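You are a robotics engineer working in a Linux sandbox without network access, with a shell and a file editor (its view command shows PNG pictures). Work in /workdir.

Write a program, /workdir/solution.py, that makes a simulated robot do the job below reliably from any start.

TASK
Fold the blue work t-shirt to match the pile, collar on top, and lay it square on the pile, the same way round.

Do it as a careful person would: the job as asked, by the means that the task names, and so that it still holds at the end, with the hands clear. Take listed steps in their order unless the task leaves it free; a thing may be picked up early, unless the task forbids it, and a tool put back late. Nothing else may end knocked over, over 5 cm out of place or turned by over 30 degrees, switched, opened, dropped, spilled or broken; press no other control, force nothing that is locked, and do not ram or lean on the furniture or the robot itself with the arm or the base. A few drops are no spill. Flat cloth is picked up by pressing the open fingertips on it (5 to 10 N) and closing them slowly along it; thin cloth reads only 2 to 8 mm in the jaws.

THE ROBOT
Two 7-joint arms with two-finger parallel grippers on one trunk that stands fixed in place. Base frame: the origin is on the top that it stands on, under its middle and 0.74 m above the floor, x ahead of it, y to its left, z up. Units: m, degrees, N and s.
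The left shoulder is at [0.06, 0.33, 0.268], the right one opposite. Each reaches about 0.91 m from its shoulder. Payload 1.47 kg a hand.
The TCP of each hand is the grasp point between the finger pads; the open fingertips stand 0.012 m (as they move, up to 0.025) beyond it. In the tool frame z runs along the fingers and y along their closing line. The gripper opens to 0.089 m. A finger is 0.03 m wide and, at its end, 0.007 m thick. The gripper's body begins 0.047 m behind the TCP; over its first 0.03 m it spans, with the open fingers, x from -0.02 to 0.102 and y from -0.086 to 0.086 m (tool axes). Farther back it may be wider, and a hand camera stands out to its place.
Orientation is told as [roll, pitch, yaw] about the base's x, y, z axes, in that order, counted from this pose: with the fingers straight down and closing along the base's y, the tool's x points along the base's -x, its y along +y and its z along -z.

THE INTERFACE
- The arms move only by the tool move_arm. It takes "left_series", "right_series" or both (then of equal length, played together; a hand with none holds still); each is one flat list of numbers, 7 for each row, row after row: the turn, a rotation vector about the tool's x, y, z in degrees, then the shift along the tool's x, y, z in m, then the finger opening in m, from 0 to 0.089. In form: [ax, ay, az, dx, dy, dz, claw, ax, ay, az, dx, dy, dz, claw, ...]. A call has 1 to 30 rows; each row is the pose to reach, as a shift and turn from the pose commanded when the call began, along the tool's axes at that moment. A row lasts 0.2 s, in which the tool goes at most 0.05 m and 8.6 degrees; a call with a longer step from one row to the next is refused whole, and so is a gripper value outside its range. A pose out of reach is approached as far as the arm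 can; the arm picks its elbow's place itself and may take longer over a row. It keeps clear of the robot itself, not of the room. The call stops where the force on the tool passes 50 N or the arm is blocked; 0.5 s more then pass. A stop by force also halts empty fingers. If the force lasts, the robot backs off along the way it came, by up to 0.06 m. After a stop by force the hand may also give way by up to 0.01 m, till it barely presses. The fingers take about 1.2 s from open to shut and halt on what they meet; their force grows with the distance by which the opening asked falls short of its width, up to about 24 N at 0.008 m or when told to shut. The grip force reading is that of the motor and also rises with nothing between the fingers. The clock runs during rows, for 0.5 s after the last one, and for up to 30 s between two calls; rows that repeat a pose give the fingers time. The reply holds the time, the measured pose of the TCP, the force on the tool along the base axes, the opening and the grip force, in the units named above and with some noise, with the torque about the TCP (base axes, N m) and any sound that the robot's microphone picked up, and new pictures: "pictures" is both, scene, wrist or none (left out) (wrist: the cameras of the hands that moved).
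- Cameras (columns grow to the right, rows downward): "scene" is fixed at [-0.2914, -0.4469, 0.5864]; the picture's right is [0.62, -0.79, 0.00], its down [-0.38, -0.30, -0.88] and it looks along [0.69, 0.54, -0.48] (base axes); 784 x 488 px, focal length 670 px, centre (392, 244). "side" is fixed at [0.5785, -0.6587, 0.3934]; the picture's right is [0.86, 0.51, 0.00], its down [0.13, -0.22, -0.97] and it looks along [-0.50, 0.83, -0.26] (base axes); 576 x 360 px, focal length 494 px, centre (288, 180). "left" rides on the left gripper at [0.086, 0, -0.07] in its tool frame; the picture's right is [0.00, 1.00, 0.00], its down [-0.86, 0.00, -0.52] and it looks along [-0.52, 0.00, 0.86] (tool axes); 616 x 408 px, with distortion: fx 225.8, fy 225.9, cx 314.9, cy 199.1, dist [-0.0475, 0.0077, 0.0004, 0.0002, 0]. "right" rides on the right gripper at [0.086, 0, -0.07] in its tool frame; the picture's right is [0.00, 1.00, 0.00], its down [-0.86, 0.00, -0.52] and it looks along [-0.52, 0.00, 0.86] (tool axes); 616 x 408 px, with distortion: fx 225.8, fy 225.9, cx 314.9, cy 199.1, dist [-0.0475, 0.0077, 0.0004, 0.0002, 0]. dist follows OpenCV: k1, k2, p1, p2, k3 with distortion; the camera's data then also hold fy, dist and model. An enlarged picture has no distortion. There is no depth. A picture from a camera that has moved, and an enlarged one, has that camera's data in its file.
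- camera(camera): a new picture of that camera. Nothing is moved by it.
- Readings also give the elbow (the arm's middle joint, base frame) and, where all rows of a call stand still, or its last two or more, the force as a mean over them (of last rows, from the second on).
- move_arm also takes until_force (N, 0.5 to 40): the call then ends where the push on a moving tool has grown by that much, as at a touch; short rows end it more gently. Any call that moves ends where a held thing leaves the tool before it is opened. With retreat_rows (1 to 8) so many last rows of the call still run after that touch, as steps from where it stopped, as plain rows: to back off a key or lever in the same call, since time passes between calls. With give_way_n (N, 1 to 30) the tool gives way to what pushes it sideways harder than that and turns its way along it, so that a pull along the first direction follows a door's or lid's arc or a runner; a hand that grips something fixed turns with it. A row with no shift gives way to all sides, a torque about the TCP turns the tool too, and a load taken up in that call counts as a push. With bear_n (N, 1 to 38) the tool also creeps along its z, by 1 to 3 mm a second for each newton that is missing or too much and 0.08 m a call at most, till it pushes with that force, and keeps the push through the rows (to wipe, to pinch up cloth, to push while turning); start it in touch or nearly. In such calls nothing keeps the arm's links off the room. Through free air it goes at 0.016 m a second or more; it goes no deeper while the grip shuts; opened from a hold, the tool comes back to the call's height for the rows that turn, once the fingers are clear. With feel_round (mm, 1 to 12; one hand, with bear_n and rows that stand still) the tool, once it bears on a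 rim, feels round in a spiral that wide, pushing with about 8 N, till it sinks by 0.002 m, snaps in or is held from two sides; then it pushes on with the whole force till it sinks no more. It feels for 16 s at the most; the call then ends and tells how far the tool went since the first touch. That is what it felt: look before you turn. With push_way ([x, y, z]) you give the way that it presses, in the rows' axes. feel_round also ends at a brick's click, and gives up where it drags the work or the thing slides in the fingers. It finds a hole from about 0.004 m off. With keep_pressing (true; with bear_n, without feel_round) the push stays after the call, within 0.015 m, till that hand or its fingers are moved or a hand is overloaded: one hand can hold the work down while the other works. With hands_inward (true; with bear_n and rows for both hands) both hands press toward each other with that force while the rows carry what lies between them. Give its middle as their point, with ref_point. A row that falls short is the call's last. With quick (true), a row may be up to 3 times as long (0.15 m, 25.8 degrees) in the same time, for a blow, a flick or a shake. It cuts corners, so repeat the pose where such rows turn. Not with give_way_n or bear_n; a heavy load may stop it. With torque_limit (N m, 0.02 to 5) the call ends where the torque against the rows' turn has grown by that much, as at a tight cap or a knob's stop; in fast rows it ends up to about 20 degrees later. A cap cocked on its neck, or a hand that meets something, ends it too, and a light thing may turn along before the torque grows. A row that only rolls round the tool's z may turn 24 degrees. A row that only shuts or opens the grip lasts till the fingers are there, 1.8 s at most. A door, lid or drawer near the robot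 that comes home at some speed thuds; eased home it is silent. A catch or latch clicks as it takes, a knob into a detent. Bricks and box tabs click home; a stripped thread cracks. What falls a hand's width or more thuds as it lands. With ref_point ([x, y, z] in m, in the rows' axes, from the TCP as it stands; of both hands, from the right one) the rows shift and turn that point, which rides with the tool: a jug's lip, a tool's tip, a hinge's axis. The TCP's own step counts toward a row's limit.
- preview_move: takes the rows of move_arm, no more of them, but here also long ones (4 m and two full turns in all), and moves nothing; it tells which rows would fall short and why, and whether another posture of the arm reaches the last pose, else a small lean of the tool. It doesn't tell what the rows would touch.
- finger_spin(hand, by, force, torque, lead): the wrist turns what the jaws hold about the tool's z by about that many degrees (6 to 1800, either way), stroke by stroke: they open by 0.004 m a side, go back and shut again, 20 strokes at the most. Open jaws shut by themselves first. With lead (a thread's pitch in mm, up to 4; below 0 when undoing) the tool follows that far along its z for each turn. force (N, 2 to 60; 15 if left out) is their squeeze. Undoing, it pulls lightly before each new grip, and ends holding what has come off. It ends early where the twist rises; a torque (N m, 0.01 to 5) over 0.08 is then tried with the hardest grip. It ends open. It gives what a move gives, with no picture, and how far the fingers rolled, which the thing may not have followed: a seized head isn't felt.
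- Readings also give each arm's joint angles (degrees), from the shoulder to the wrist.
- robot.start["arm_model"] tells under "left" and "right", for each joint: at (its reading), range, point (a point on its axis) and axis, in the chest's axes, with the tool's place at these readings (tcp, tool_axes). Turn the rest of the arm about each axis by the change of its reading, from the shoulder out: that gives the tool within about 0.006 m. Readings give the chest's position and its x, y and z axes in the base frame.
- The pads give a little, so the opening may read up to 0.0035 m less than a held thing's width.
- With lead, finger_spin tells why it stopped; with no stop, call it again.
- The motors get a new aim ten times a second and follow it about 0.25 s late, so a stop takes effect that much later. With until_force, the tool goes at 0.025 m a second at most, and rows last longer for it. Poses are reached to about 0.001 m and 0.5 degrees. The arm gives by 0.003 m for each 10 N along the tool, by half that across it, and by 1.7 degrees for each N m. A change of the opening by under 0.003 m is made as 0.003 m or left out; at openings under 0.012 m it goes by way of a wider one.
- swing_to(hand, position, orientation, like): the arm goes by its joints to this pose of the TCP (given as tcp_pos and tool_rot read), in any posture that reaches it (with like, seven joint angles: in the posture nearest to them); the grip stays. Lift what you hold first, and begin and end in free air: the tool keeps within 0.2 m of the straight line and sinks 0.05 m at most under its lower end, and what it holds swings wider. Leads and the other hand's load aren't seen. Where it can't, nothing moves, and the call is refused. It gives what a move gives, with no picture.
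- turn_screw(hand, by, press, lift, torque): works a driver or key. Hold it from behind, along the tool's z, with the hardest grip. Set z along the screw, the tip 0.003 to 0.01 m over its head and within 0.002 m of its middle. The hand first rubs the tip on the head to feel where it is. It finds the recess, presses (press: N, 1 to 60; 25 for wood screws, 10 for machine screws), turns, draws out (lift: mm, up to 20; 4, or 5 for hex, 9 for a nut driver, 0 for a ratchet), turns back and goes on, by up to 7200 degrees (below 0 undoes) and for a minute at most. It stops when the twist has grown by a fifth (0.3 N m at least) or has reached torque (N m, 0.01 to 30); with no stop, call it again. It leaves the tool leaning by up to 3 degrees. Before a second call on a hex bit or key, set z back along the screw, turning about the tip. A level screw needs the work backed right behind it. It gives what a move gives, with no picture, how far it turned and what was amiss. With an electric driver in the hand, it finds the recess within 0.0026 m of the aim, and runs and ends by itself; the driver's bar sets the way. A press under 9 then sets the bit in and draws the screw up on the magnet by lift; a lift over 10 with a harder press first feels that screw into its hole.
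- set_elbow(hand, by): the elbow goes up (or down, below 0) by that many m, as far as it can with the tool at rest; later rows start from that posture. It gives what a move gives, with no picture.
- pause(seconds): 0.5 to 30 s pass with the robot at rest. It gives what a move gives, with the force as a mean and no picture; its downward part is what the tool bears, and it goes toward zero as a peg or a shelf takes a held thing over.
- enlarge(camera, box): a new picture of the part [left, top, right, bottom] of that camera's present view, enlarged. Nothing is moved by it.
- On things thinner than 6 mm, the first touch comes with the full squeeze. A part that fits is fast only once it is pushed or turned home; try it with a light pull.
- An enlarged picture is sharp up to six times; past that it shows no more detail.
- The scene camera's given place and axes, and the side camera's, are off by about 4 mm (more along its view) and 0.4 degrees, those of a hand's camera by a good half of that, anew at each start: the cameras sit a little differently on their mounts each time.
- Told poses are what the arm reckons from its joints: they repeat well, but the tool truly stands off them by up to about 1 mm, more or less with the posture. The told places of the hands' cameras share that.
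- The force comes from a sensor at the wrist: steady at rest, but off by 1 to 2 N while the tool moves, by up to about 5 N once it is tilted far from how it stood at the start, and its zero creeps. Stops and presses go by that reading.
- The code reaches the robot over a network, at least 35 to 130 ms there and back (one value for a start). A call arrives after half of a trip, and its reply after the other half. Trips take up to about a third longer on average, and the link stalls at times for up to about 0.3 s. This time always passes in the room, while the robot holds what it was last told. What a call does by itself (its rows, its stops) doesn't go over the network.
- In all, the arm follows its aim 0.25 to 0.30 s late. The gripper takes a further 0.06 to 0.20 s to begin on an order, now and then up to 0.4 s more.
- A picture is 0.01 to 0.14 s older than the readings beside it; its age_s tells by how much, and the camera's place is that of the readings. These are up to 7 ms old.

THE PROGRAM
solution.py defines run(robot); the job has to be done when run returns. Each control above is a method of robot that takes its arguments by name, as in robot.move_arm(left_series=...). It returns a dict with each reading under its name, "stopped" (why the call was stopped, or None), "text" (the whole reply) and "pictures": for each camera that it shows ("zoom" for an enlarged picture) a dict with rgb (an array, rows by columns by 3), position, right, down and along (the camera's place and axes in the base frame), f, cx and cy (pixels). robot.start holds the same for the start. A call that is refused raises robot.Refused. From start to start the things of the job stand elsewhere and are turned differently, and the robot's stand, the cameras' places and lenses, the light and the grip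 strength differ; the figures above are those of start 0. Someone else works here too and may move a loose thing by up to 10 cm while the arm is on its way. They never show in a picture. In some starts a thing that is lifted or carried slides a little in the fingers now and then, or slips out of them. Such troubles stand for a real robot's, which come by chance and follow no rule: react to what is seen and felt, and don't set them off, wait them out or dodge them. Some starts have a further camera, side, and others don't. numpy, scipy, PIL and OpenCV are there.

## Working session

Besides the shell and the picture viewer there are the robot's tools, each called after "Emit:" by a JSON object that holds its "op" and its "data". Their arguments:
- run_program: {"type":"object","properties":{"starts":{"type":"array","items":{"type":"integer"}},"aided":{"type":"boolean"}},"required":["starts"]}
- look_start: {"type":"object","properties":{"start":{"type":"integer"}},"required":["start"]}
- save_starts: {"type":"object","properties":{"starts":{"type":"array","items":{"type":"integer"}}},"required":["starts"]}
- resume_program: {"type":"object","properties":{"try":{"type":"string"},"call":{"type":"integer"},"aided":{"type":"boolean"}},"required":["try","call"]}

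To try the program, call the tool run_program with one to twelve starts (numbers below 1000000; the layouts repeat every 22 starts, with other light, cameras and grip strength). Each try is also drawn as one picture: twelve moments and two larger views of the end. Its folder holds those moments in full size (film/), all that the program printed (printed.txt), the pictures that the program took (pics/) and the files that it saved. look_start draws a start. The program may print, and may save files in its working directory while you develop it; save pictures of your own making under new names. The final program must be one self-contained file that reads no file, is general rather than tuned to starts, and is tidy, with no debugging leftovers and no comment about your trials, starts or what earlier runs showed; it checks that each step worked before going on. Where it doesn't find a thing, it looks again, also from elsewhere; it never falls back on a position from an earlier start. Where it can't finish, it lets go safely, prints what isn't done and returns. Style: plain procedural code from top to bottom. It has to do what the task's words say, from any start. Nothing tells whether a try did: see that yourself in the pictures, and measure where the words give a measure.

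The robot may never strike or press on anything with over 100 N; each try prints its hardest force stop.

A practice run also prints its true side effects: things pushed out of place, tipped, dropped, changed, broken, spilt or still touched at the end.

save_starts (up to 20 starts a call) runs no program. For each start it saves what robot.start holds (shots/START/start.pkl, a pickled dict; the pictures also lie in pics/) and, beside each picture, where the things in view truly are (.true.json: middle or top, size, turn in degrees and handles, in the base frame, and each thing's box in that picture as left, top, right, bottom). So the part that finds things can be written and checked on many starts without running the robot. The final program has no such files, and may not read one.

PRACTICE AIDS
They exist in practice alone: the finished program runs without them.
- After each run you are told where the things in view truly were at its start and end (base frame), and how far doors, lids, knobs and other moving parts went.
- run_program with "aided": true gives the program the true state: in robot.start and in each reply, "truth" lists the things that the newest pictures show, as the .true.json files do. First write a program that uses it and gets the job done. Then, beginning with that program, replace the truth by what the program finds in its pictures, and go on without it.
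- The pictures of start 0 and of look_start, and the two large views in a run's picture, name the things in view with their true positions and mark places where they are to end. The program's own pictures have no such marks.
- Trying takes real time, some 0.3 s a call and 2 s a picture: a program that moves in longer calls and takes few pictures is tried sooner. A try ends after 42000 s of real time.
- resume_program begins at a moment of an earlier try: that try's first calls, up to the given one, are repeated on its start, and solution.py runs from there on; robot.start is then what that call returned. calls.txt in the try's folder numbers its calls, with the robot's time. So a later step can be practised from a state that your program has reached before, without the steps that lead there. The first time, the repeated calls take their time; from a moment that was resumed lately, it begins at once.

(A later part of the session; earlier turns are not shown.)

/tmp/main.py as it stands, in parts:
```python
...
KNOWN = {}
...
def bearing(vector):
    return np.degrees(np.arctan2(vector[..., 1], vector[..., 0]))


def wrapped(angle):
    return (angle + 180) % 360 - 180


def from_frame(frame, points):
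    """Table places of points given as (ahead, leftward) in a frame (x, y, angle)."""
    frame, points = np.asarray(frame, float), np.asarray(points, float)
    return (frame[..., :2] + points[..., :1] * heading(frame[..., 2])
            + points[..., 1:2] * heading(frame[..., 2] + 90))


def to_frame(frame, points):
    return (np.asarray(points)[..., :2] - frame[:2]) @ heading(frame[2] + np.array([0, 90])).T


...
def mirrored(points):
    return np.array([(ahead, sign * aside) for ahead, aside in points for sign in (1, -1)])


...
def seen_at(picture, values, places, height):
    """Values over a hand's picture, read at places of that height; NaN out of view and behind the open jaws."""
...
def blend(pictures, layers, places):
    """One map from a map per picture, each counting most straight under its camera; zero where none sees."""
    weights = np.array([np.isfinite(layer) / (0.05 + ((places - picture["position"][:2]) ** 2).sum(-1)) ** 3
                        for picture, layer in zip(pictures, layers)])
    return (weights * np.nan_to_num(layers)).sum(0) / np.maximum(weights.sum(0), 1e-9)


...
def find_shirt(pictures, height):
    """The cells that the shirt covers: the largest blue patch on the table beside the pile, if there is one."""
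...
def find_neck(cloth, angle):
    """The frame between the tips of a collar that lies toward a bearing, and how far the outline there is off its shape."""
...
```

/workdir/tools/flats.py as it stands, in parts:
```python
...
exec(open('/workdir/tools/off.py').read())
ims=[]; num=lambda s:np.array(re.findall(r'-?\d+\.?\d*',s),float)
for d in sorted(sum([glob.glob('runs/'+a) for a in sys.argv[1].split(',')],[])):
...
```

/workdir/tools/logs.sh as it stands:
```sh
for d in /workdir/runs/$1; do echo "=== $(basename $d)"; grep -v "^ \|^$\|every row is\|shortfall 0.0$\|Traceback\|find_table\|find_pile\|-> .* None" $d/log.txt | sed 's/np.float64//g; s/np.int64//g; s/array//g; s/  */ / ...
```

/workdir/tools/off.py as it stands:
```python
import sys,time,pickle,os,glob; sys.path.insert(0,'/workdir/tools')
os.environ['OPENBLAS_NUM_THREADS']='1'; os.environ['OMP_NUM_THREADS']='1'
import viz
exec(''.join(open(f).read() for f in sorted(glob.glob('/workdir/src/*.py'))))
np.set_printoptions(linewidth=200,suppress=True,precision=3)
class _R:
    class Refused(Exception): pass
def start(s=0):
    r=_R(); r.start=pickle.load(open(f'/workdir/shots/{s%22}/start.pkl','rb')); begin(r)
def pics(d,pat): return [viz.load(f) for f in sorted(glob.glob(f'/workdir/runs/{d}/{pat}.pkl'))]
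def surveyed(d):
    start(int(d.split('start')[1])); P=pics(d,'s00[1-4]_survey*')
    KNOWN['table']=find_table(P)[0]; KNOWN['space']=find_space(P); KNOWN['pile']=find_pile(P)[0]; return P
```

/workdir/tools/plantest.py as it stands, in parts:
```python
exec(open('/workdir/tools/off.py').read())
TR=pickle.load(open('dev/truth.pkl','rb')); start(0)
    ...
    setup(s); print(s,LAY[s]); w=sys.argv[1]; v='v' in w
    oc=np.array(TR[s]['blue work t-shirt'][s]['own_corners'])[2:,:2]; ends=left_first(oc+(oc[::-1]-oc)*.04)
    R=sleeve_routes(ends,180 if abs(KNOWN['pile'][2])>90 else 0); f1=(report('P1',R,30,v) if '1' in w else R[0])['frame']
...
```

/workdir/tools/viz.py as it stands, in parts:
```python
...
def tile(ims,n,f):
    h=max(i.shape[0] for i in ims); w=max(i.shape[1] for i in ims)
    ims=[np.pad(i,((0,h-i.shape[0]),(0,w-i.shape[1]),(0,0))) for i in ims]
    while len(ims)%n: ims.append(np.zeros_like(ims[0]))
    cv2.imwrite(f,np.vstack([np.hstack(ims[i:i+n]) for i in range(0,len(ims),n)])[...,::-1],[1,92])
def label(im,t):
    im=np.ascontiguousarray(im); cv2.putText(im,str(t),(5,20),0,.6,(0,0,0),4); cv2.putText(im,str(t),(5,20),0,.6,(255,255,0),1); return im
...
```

```bash
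cd /workdir && bash tools/logs.sh '028*' xxxx | grep -E 'taut|start|!!.*short|plans|PRINT|pinched|STOP' | cut -c1-150; python3 tools/packs.py '028*' 440 1 1; python3 tools/p4.py '028*' | grep -E 'pile|corners|_z|z[0-9]'; python3 tools/tops.py '028_start57,028_start81' .003 'flat|sides|pile|hem' 6
```

```text
=== 028_start57
[15 23] plans 18 21.1s [9, 9, 9, 11] price 2 -10.0 [.275 .5 .192 .028]
[23 62] pinched [.235 .605 .004] [.365 .041 .003] [4.8 4. ]
[26 71] taut .550 -> .651 lean [33. 28.] w [4.3 4. ] dF [.7 1.1]
[37 88] plans 8 11.5s [12, 13, 15, 15] price 3 .0 [.508 .508 .508 .085]
[45 125] pinched [.508 .431 .003] [.435 .035 .003] [4.3 3.6]
[48 136] taut .392 -> .439 lean [39. 45.] w [4. 3.2] dF [2.6 2.9]
[59 159] plans 24 23.3s [20, 22, 25, 38] price 15 70.0 [.357 .56 .155 .006]
[67 204] pinched [.489 .423 .003] [.21 .323 .005] [4.3 4.3]
[70 213] taut .529 -> .569 lean [8. 8.] w [4.3 4. ] dF [2.4 2.4]
[86 234] PRINT Setback in lay_on_pile: the sides are not folded evenly
[88 234] PRINT Setback in lay_flat: the hem's corners are not to be seen
[90 234] plans 18 18.4s [14, 15, 15, 16] price 2 -10.0 [.275 .5 .192 .028]
[98 270] !! move_arm right hand out of reach, approached as far as the arm can row 5 (row 5: the arm is stretched; short by .0 m and .0 degrees)
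[98 270] pinched [.333 .506 .005] [.532 .353 .009] [21.6 21.6]
[99 272] PRINT Setback in open_hem: the right hand does not hold the cloth
[107 284] plans 18 18.1s [16, 17, 17, 20] price 2 -10.0 [.275 .5 .192 .028]
[115 320] !! move_arm right hand out of reach, approached as far as the arm can row 6 (row 6: the arm is stretched; short by .0 m and .0 degrees)
[115 320] pinched [.316 .518 .007] [.538 .373 .01 ] [13.2 11.5]
[118 327] taut .267 -> .280 lean [29. 35.] w [5.3 4. ] dF [2.4 1.7]
[129 345] plans 8 10.6s [13, 14, 14, 15] price 3 .0 [.508 .508 .508 .085]
[137 383] pinched [.481 .373 .007] [.445 .149 .004] [7.9 6.7]
[140 391] taut .230 -> .269 lean [39. 51.] w [7.6 6.5] dF [2.1 2.3]
[151 416] PRINT Setback in fold_sides: the hem does not lie open
[153 416] plans 18 17.9s [10, 10, 10, 11] price 2 -10.0 [.275 .5 .192 .028]
[161 452] pinched [.331 .436 .011] [.34 .094 .01 ] [4. 6.7]
[164 462] taut .346 -> .539 lean [30. 34.] w [4. 6.] dF [1.1 .9]
[177 478] plans 8 12.4s [13, 15, 16, 16] price 3 .0 [.508 .508 .508 .085]
[185 511] pinched [.322 .455 .012] [.218 .063 .008] [9.6 7.2]
[188 520] taut .389 -> .420 lean [39. 45.] w [9.2 6.7] dF [2.8 2.3]
[199 546] plans 24 23.3s [23, 24, 39, 39] price 14 70.0 [ .549 .49 .347 -.064]
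[207 593] pinched [.485 .17 .007] [.32 .279 .006] [6. 6.]
[209 596] STOPPED move_arm stopped in row 7 (right hand): the held thing left the tool; the commanded pose is now the measured one [ 5. 6. 4. 90. 1. 8
[209 596] PRINT Setback in fold_sides: a move was stopped: stopped in row 7 (right hand): the held thing left the tool; the commanded pose is now the 
[221 615] PRINT Setback in fold_sides: the hem does not lie open
[223 615] plans 18 16.9s [9, 9, 10, 10] price 2 -10.0 [.275 .5 .192 .028]
[231 651] pinched [.511 .347 .008] [.527 .101 .008] [ 5.6 11.2]
[234 660] taut .245 -> .393 lean [27. 36.] w [ 5.3 10. ] dF [2.1 1.6]
[247 676] plans 8 12.3s [15, 15, 16, 20] price 3 .0 [.508 .508 .508 .085]
[255 710] pinched [.297 .381 .01 ] [.272 .157 .007] [8.4 4.3]
[258 717] taut .228 -> .249 lean [40. 56.] w [7.6 3.6] dF [1.4 1.2]
[269 744] PRINT Setback in fold_sides: the hem does not lie open
[269 744] PRINT Not done: Hang the shirt from its sleeves and lay it down with its hem open. Hang the shirt from its hem and lay it down flat. Fold bo
=== 028_start66
[17 33] plans 9 20.1s [27, 27, 29, 29] price 13 .0 [ .182 .116 .182 -.364]
[25 76] pinched [.108 .215 .007] [ .365 -.309 .003] [4.9 4.3]
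[28 85] taut .550 -> .651 lean [37. 28.] w [4.9 4.1] dF [.5 .4]
[39 102] plans 4 10.3s [46, 49, 50, 51] price 32 .0 [ .442 .214 .442 -.209]
[47 132] pinched [.4 .104 .003] [ .425 -.304 .003] [4.3 3.5]
[50 142] taut .387 -> .429 lean [30. 35.] w [4.1 3.5] dF [2.7 2.6]
[61 163] plans 24 22.2s [23, 23, 28, 28] price 12 90.0 [ .25 .195 .25 -.395]
[69 214] pinched [.434 .127 .003] [.141 .109 .003] [4.3 4.3]
[72 224] taut .530 -> .588 lean [ 5. 11.] w [4.3 4.3] dF [1.8 1.3]
[90 257] plans 2 38.7s [10, 14, 15, 17] price 0 -2.4898948962738814 [ .339 -.507 .332 -.651]
[98 308] pinched [ .287 -.073 .013] [ .402 -.074 .005] [6.7 6.7]
[101 321] taut .123 -> .143 lean [59. 8.] w [6.4 6.7] dF [1.3 1.2]
=== 028_start71
[17 27] plans 9 19.6s [22, 22, 24, 25] price 9 30.0 [ .111 .101 .351 -.315]
[25 65] pinched [.017 .15 .007] [ .526 -.126 .003] [4.5 3.6]
[28 74] taut .550 -> .649 lean [26. 33.] w [3.9 3.3] dF [.5 .4]
[39 91] plans 8 12.8s [17, 21, 22, 25] price 4 45.0 [ .293 .236 .592 -.063]
[47 127] pinched [.329 .182 .002] [ .531 -.154 .004] [3.3 4.8]
[50 136] taut .388 -> .421 lean [40. 27.] w [3.3 4.8] dF [2.8 2.4]
[61 157] plans 24 23.4s [46, 47, 47, 48] price 29 135.0 [ .107 .204 .524 -.213]
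[69 206] pinched [.336 .16 .002] [ .153 -.08 .003] [3.9 4.5]
[72 215] taut .528 -> .587 lean [ 3. 16.] w [3.6 4.5] dF [1.6 1.6]
[90 242] plans 2 41.3s [18, 18, 19, 24] price 0 51.858866949331684 [ .552 -.268 .678 -.366]
[98 288] pinched [.307 .027 .014] [.401 .124 .005] [6.3 7.5]
[101 300] taut .140 -> .159 lean [90. 18.] w [5.1 7.2] dF [1.8 1.6]
=== 028_start81
[17 27] plans 9 19.9s [52, 54, 56, 56] price 39 45.0 [ .068 .093 .407 -.246]
[25 66] pinched [-.056 .174 .006] [ .457 -.102 .003] [5.2 4. ]
[28 75] taut .551 -> .651 lean [18. 39.] w [5.2 3.6] dF [.5 .3]
[41 93] plans 4 11.7s [38, 40, 46, 49] price 22 45.0 [ .257 .248 .556 -.051]
[49 124] pinched [.309 .22 .005] [ .548 -.017 .003] [4. 4.4]
[52 132] taut .339 -> .360 lean [37. 27.] w [3.6 4. ] dF [2. 2.6]
[63 152] plans 24 23.0s [123, 123, 124, 124] price 109 85.0 [ .377 .107 .326 -.481]
[63 152] PRINT Setback in fold_sides: a sleeve lies on the shoulder
[65 152] plans 4 12.6s [36, 39, 43, 43] price 22 45.0 [ .257 .248 .556 -.051]
[73 214] pinched [.274 .216 .003] [ .541 -.003 .003] [4.8 4.8]
[76 221] taut .348 -> .363 lean [39. 28.] w [4.4 4.8] dF [1.9 2.4]
[87 241] plans 24 22.7s [118, 120, 121, 122] price 99 85.0 [ .377 .107 .326 -.481]
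[87 241] PRINT Setback in fold_sides: a sleeve lies on the shoulder
[89 241] plans 4 10.8s [36, 40, 42, 43] price 22 45.0 [ .257 .248 .556 -.051]
[97 300] pinched [.297 .227 .003] [ .536 -.014 .002] [4.4 4.8]
[100 308] taut .344 -> .368 lean [40. 26.] w [4.4 4.8] dF [2.4 2.6]
[111 328] PRINT Setback in fold_sides: the hem does not lie open
[113 328] plans 9 17.7s [52, 56, 56, 60] price 39 45.0 [ .068 .093 .407 -.246]
[121 364] pinched [.077 .081 .008] [ .424 -.167 .008] [6.4 6.4]
[124 372] taut .430 -> .539 lean [29. 38.] w [5.2 6. ] dF [2.3 2.5]
[137 389] PRINT Setback in lay_flat: the hem's corners are not to be seen
[139 389] plans 9 16.1s [52, 54, 55, 55] price 39 45.0 [ .068 .093 .407 -.246]
[145 418] PRINT Setback in open_hem: the shirt has been moved
[150 428] plans 9 17.1s [52, 54, 55, 55] price 39 45.0 [ .068 .093 .407 -.246]
[156 458] PRINT Setback in open_hem: the shirt has been moved
[161 468] plans 9 16.1s [52, 52, 54, 55] price 39 45.0 [ .068 .093 .407 -.246]
[167 496] PRINT Setback in open_hem: the shirt has been moved
[168 502] PRINT Not done: Hang the shirt from its sleeves and lay it down with its hem open. Hang the shirt from its hem and lay it down flat. Fold bo
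=== 028_start83
[17 31] plans 18 21.4s [17, 19, 19, 19] price 5 155.0 [ .554 .23 .351 -.205]
[25 68] pinched [.304 .323 .003] [ .13 -.226 .008] [3.5 4.8]
[28 76] taut .547 -> .647 lean [18. 6.] w [3.5 4.8] dF [1. .6]
[39 93] plans 12 13.6s [18, 21, 21, 25] price 2 165.0 [ .275 .356 .165 -.052]
[47 123] pinched [.317 .257 .003] [ .178 -.106 .004] [4.5 2.9]
[50 131] taut .386 -> .403 lean [57. 45.] w [4.5 2.9] dF [2.4 1.9]
[61 148] plans 24 23.0s [21, 21, 22, 22] price 11 90.0 [ .304 .375 .304 -.215]
[69 198] pinched [.208 .033 .003] [.527 .007 .003] [4.8 3.5]
[72 208] taut .528 -> .587 lean [12. 3.] w [4.5 3.5] dF [.6 .8]
[90 241] plans 2 41.2s [24, 32, 37, 38] price 0 -175.54253070544797 [.095 .614 .107 .456]
[98 289] pinched [.454 .097 .005] [.324 .104 .013] [8. 4.8]
[101 300] taut .141 -> .158 lean [ 7. 83.] w [7.7 3.8] dF [1.2 1.5]
=== 028_start90
[17 33] plans 18 21.3s [17, 17, 17, 17] price 5 150.0 [ .569 .197 .329 -.219]
[25 76] pinched [.188 .266 .007] [ .295 -.281 .006] [4. 5.9]
[28 85] taut .548 -> .648 lean [17. 7.] w [4. 4.] dF [2.1 2.1]
[41 102] plans 12 13.8s [17, 19, 20, 26] price 2 160.0 [ .301 .356 .157 -.042]
[49 132] pinched [.373 .249 .003] [ .164 -.084 .004] [3.6 3.3]
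[52 141] taut .387 -> .409 lean [58. 44.] w [3.6 3.3] dF [2.5 2.2]
[63 160] plans 24 22.1s [19, 21, 21, 22] price 9 90.0 [ .304 .369 .304 -.221]
[71 207] pinched [.213 .033 .003] [ .526 -.022 .003] [4. 3.6]
[74 216] taut .527 -> .578 lean [11. 3.] w [4. 3.6] dF [2. 2.6]
[92 249] plans 2 42.1s [49, 57, 68, 77] price 0 174.8107945474099 [.08 .645 .069 .524]
[100 296] pinched [.458 .105 .005] [.366 .111 .014] [8.3 7.3]
[103 306] taut .103 -> .121 lean [ 4. 81.] w [7.9 6.3] dF [1.5 1.3]
runs/028_start66 pile [  0.187  -0.591 178.   ] measured off [ 0.004 -0.001] -0.5
   z42_scene      N [171  -1  94] C [169   0 268] hem [162  54 101] [151 -37 117]
   z27_scene      N [177  -2  61] C [ 79  -8 143] hem [172  46  60] [136 -69  65]
   check_pile_rig N [155  13  62] C [-12   1  75] hem [134  82  69] [103 -58  71]
   corners [-173 -122] [ 133 -141] [156 114] [-160  137] top 0.109
runs/028_start71 pile [  0.547  -0.457 232.   ] measured off [-0.    -0.002] -0.1
   z42_scene      N [180   7  93] C [159  -1 269] hem [156  54 120] [153 -85  96]
   z27_scene      N [192  16  24] C [ 67  -2 141] hem [133  66  62] [ 167 -107   62]
   check_pile_rig N [163  -6  61] C [-17 -11  74] hem [115  56  61] [ 117 -124   83]
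   corners [-179  123] [-176 -119] [ 149 -147] [155 116] top 0.101
runs/028_start83 pile [0.251 0.57  5.   ] measured off [-0.     0.001] -0.5
   z41_scene      N [190  -1  99] C [163   5 275] hem [156  92 126] [162 -84 105]
   z26_scene      N [191  -3  26] C [ 62  -8 143] hem [132  84  61] [ 150 -105   60]
   check_pile_lef N [162  -7  61] C [-19 -12  74] hem [104  79  64] [ 119 -108   74]
   corners [-177  118] [-166 -127] [ 137 -147] [162 108] top 0.106
runs/028_start90 pile [ 0.225  0.575 -5.   ] measured off [0.001 0.002] -0.2
   z41_scene      N [193   6  86] C [165  18 270] hem [149  56 122] [135 -16 120]
   z27_scene      N [175   3  63] C [ 74  -3 145] hem [113  42  61] [130 -45  60]
   check_pile_lef N [167 -15  67] C [-14  -6  75] hem [103  46  64] [107 -58  64]
   corners [-157 -134] [ 165 -117] [170 104] [-165  115] top 0.103
```

View /workdir/view/a.jpg

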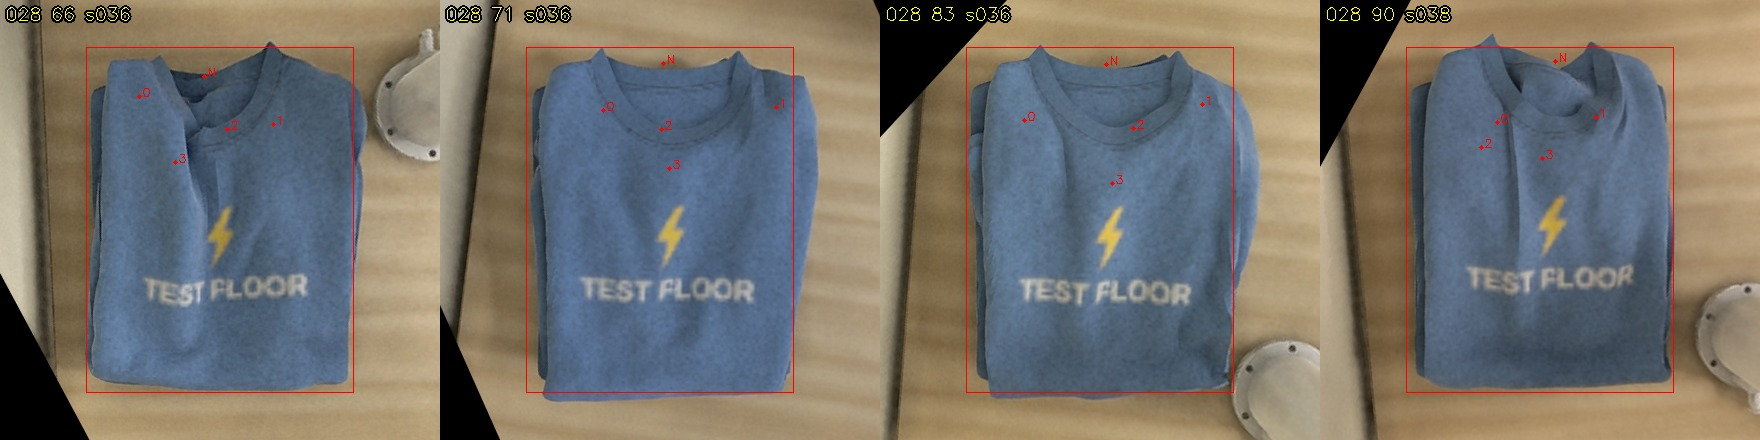

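View /workdir/view/b.jpg

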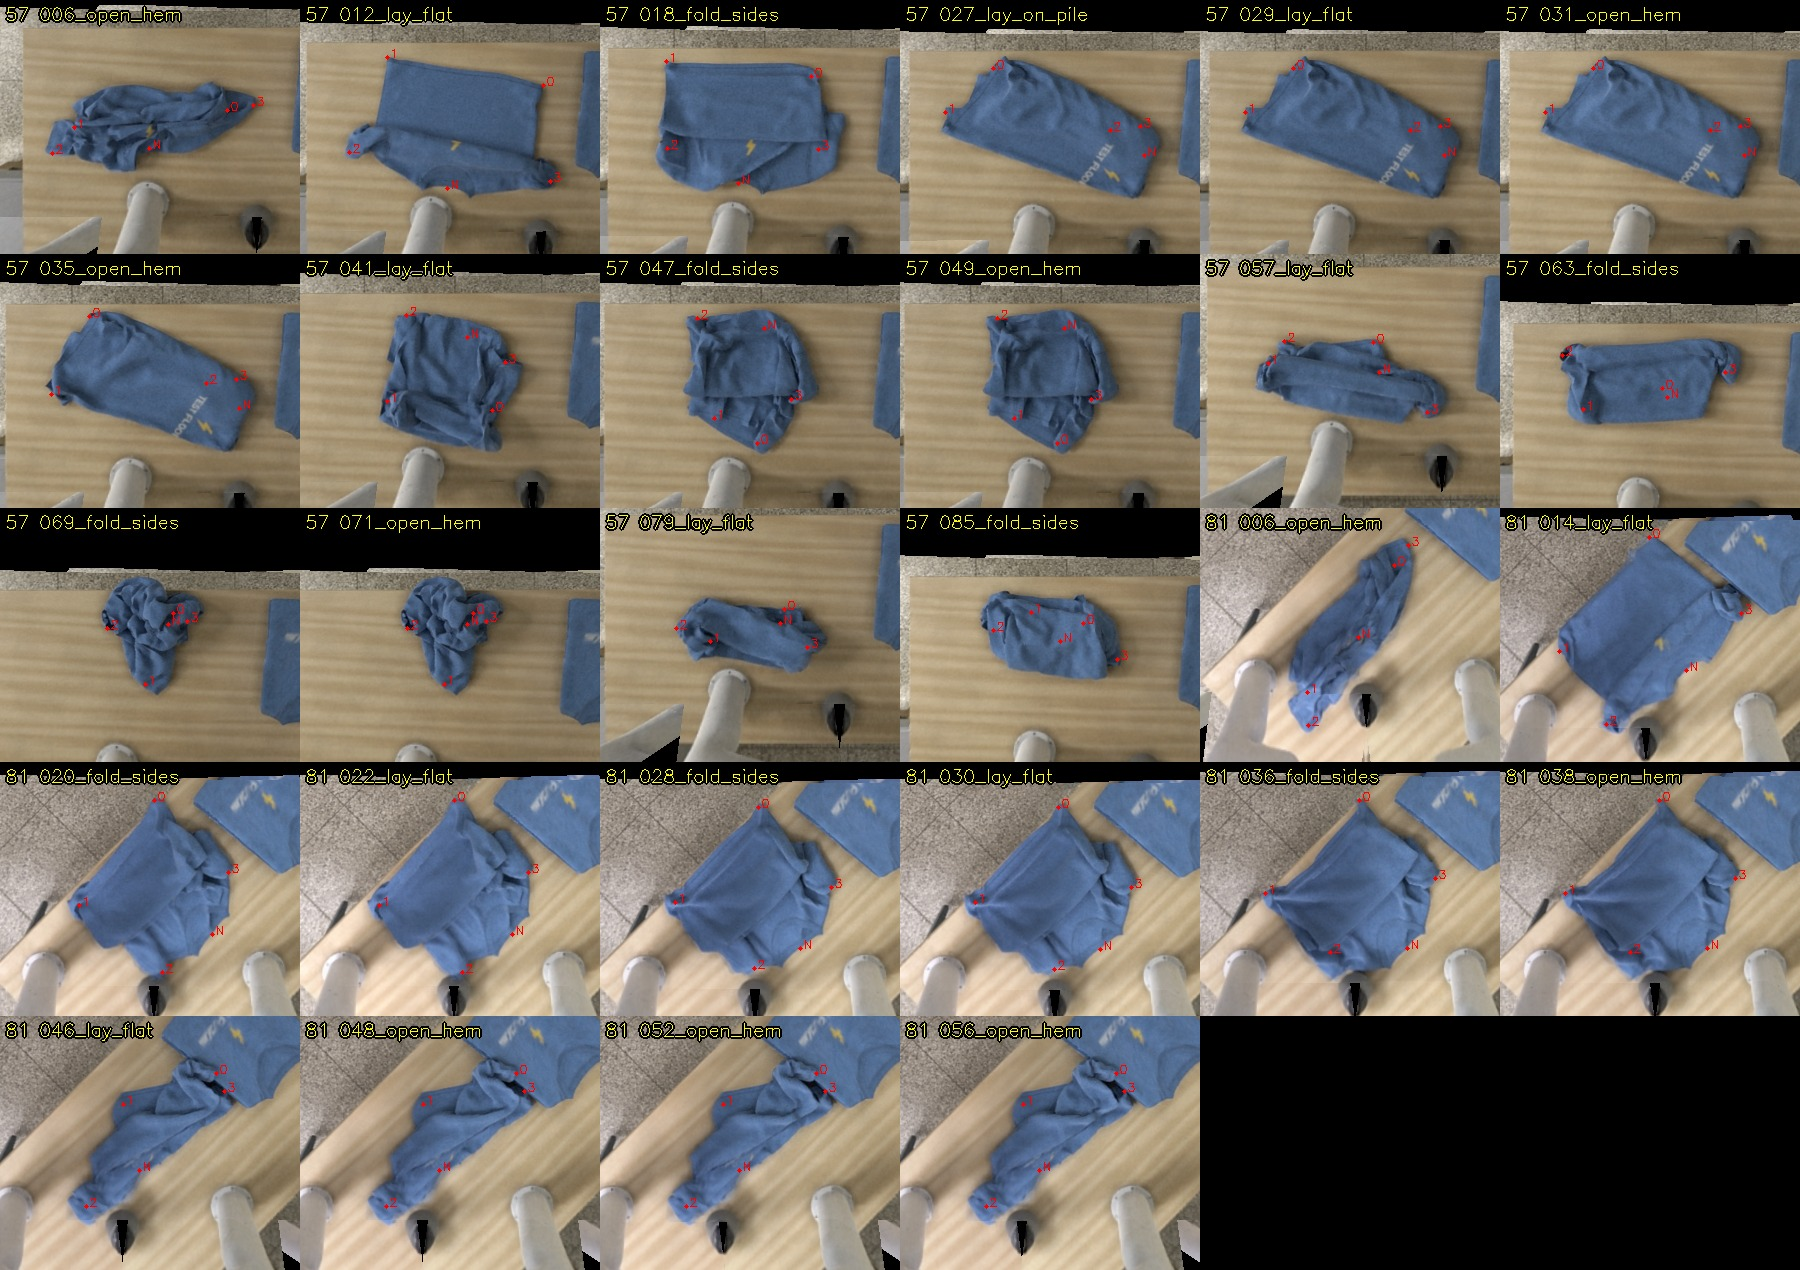

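```bash
cd /workdir
cat > tools/firsts.py <<'E'
# shirts after the first lay, in the frame of the hem
exec(open('/workdir/tools/off.py').read())
ims=[]; num=lambda s:np.array(re.findall(r'-?\d+\.?\d*',s),float)
step=sys.argv[2] if len(sys.argv)>2 else 'lay_flat'
for d in sorted(sum([glob.glob('runs/'+a) for a in sys.argv[1].split(',')],[])):
    fs=sorted(glob.glob(d+'/s*%s_*T.pkl'%step)); pr=[(f,g) for f,g in zip(fs,fs[1:]) if 'leftT' in f and 'rightT' in g]
    if not pr: continue
    P=list(map(viz.load,pr[0])); KNOWN.update(P[0]['known']); c=find_shirt(P,.004)
    t=[t for p in P for t in p['truth'] or [] if t['name'].startswith('blue')][0]
    oc=np.array(t['own_corners']); a=bearing(oc[0]-oc[1])-90; F=np.array([*t['neck'][:2],a])
    N,mis=find_neck(c,a)
    res=.0025; U=from_frame(F,np.stack(np.meshgrid(np.arange(.1,-.48,-res),np.arange(.37,-.37,-res),indexing='ij'),-1))
    im=np.dstack([blend(P,[seen_at(p,p['rgb'][...,k]*1.,U,.008) for p in P],U) for k in range(3)]); im=np.uint8(np.clip(255*(im/255)**.8,0,255)).copy()
    px=lambda q:np.int32((np.array([.1,.37])-q)/res)[::-1]
    for k,Q in enumerate(t['own_corners']+[t['neck']]): q=px(to_frame(F,Q)); cv2.circle(im,q,2,(255,0,0),-1); cv2.putText(im,'0123N'[k],q+[3,0],0,.4,(255,0,0),1)
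    for q in from_frame(N,mirrored([(0,.074)])): cv2.circle(im,px(to_frame(F,q)),3,(0,255,0),1)
    ims.append(viz.label(im,d[5:].replace('_start',' ')+' m%.1f d%d a%d'%(mis*1000,1000*to_frame(N,t['neck'])[1],wrapped(N[2]-a))))
viz.tile(ims,6,'view/b.jpg')
E
python3 tools/firsts.py '022*,023*,024*,025*,027*,028*'
```

```text
(no output)
```

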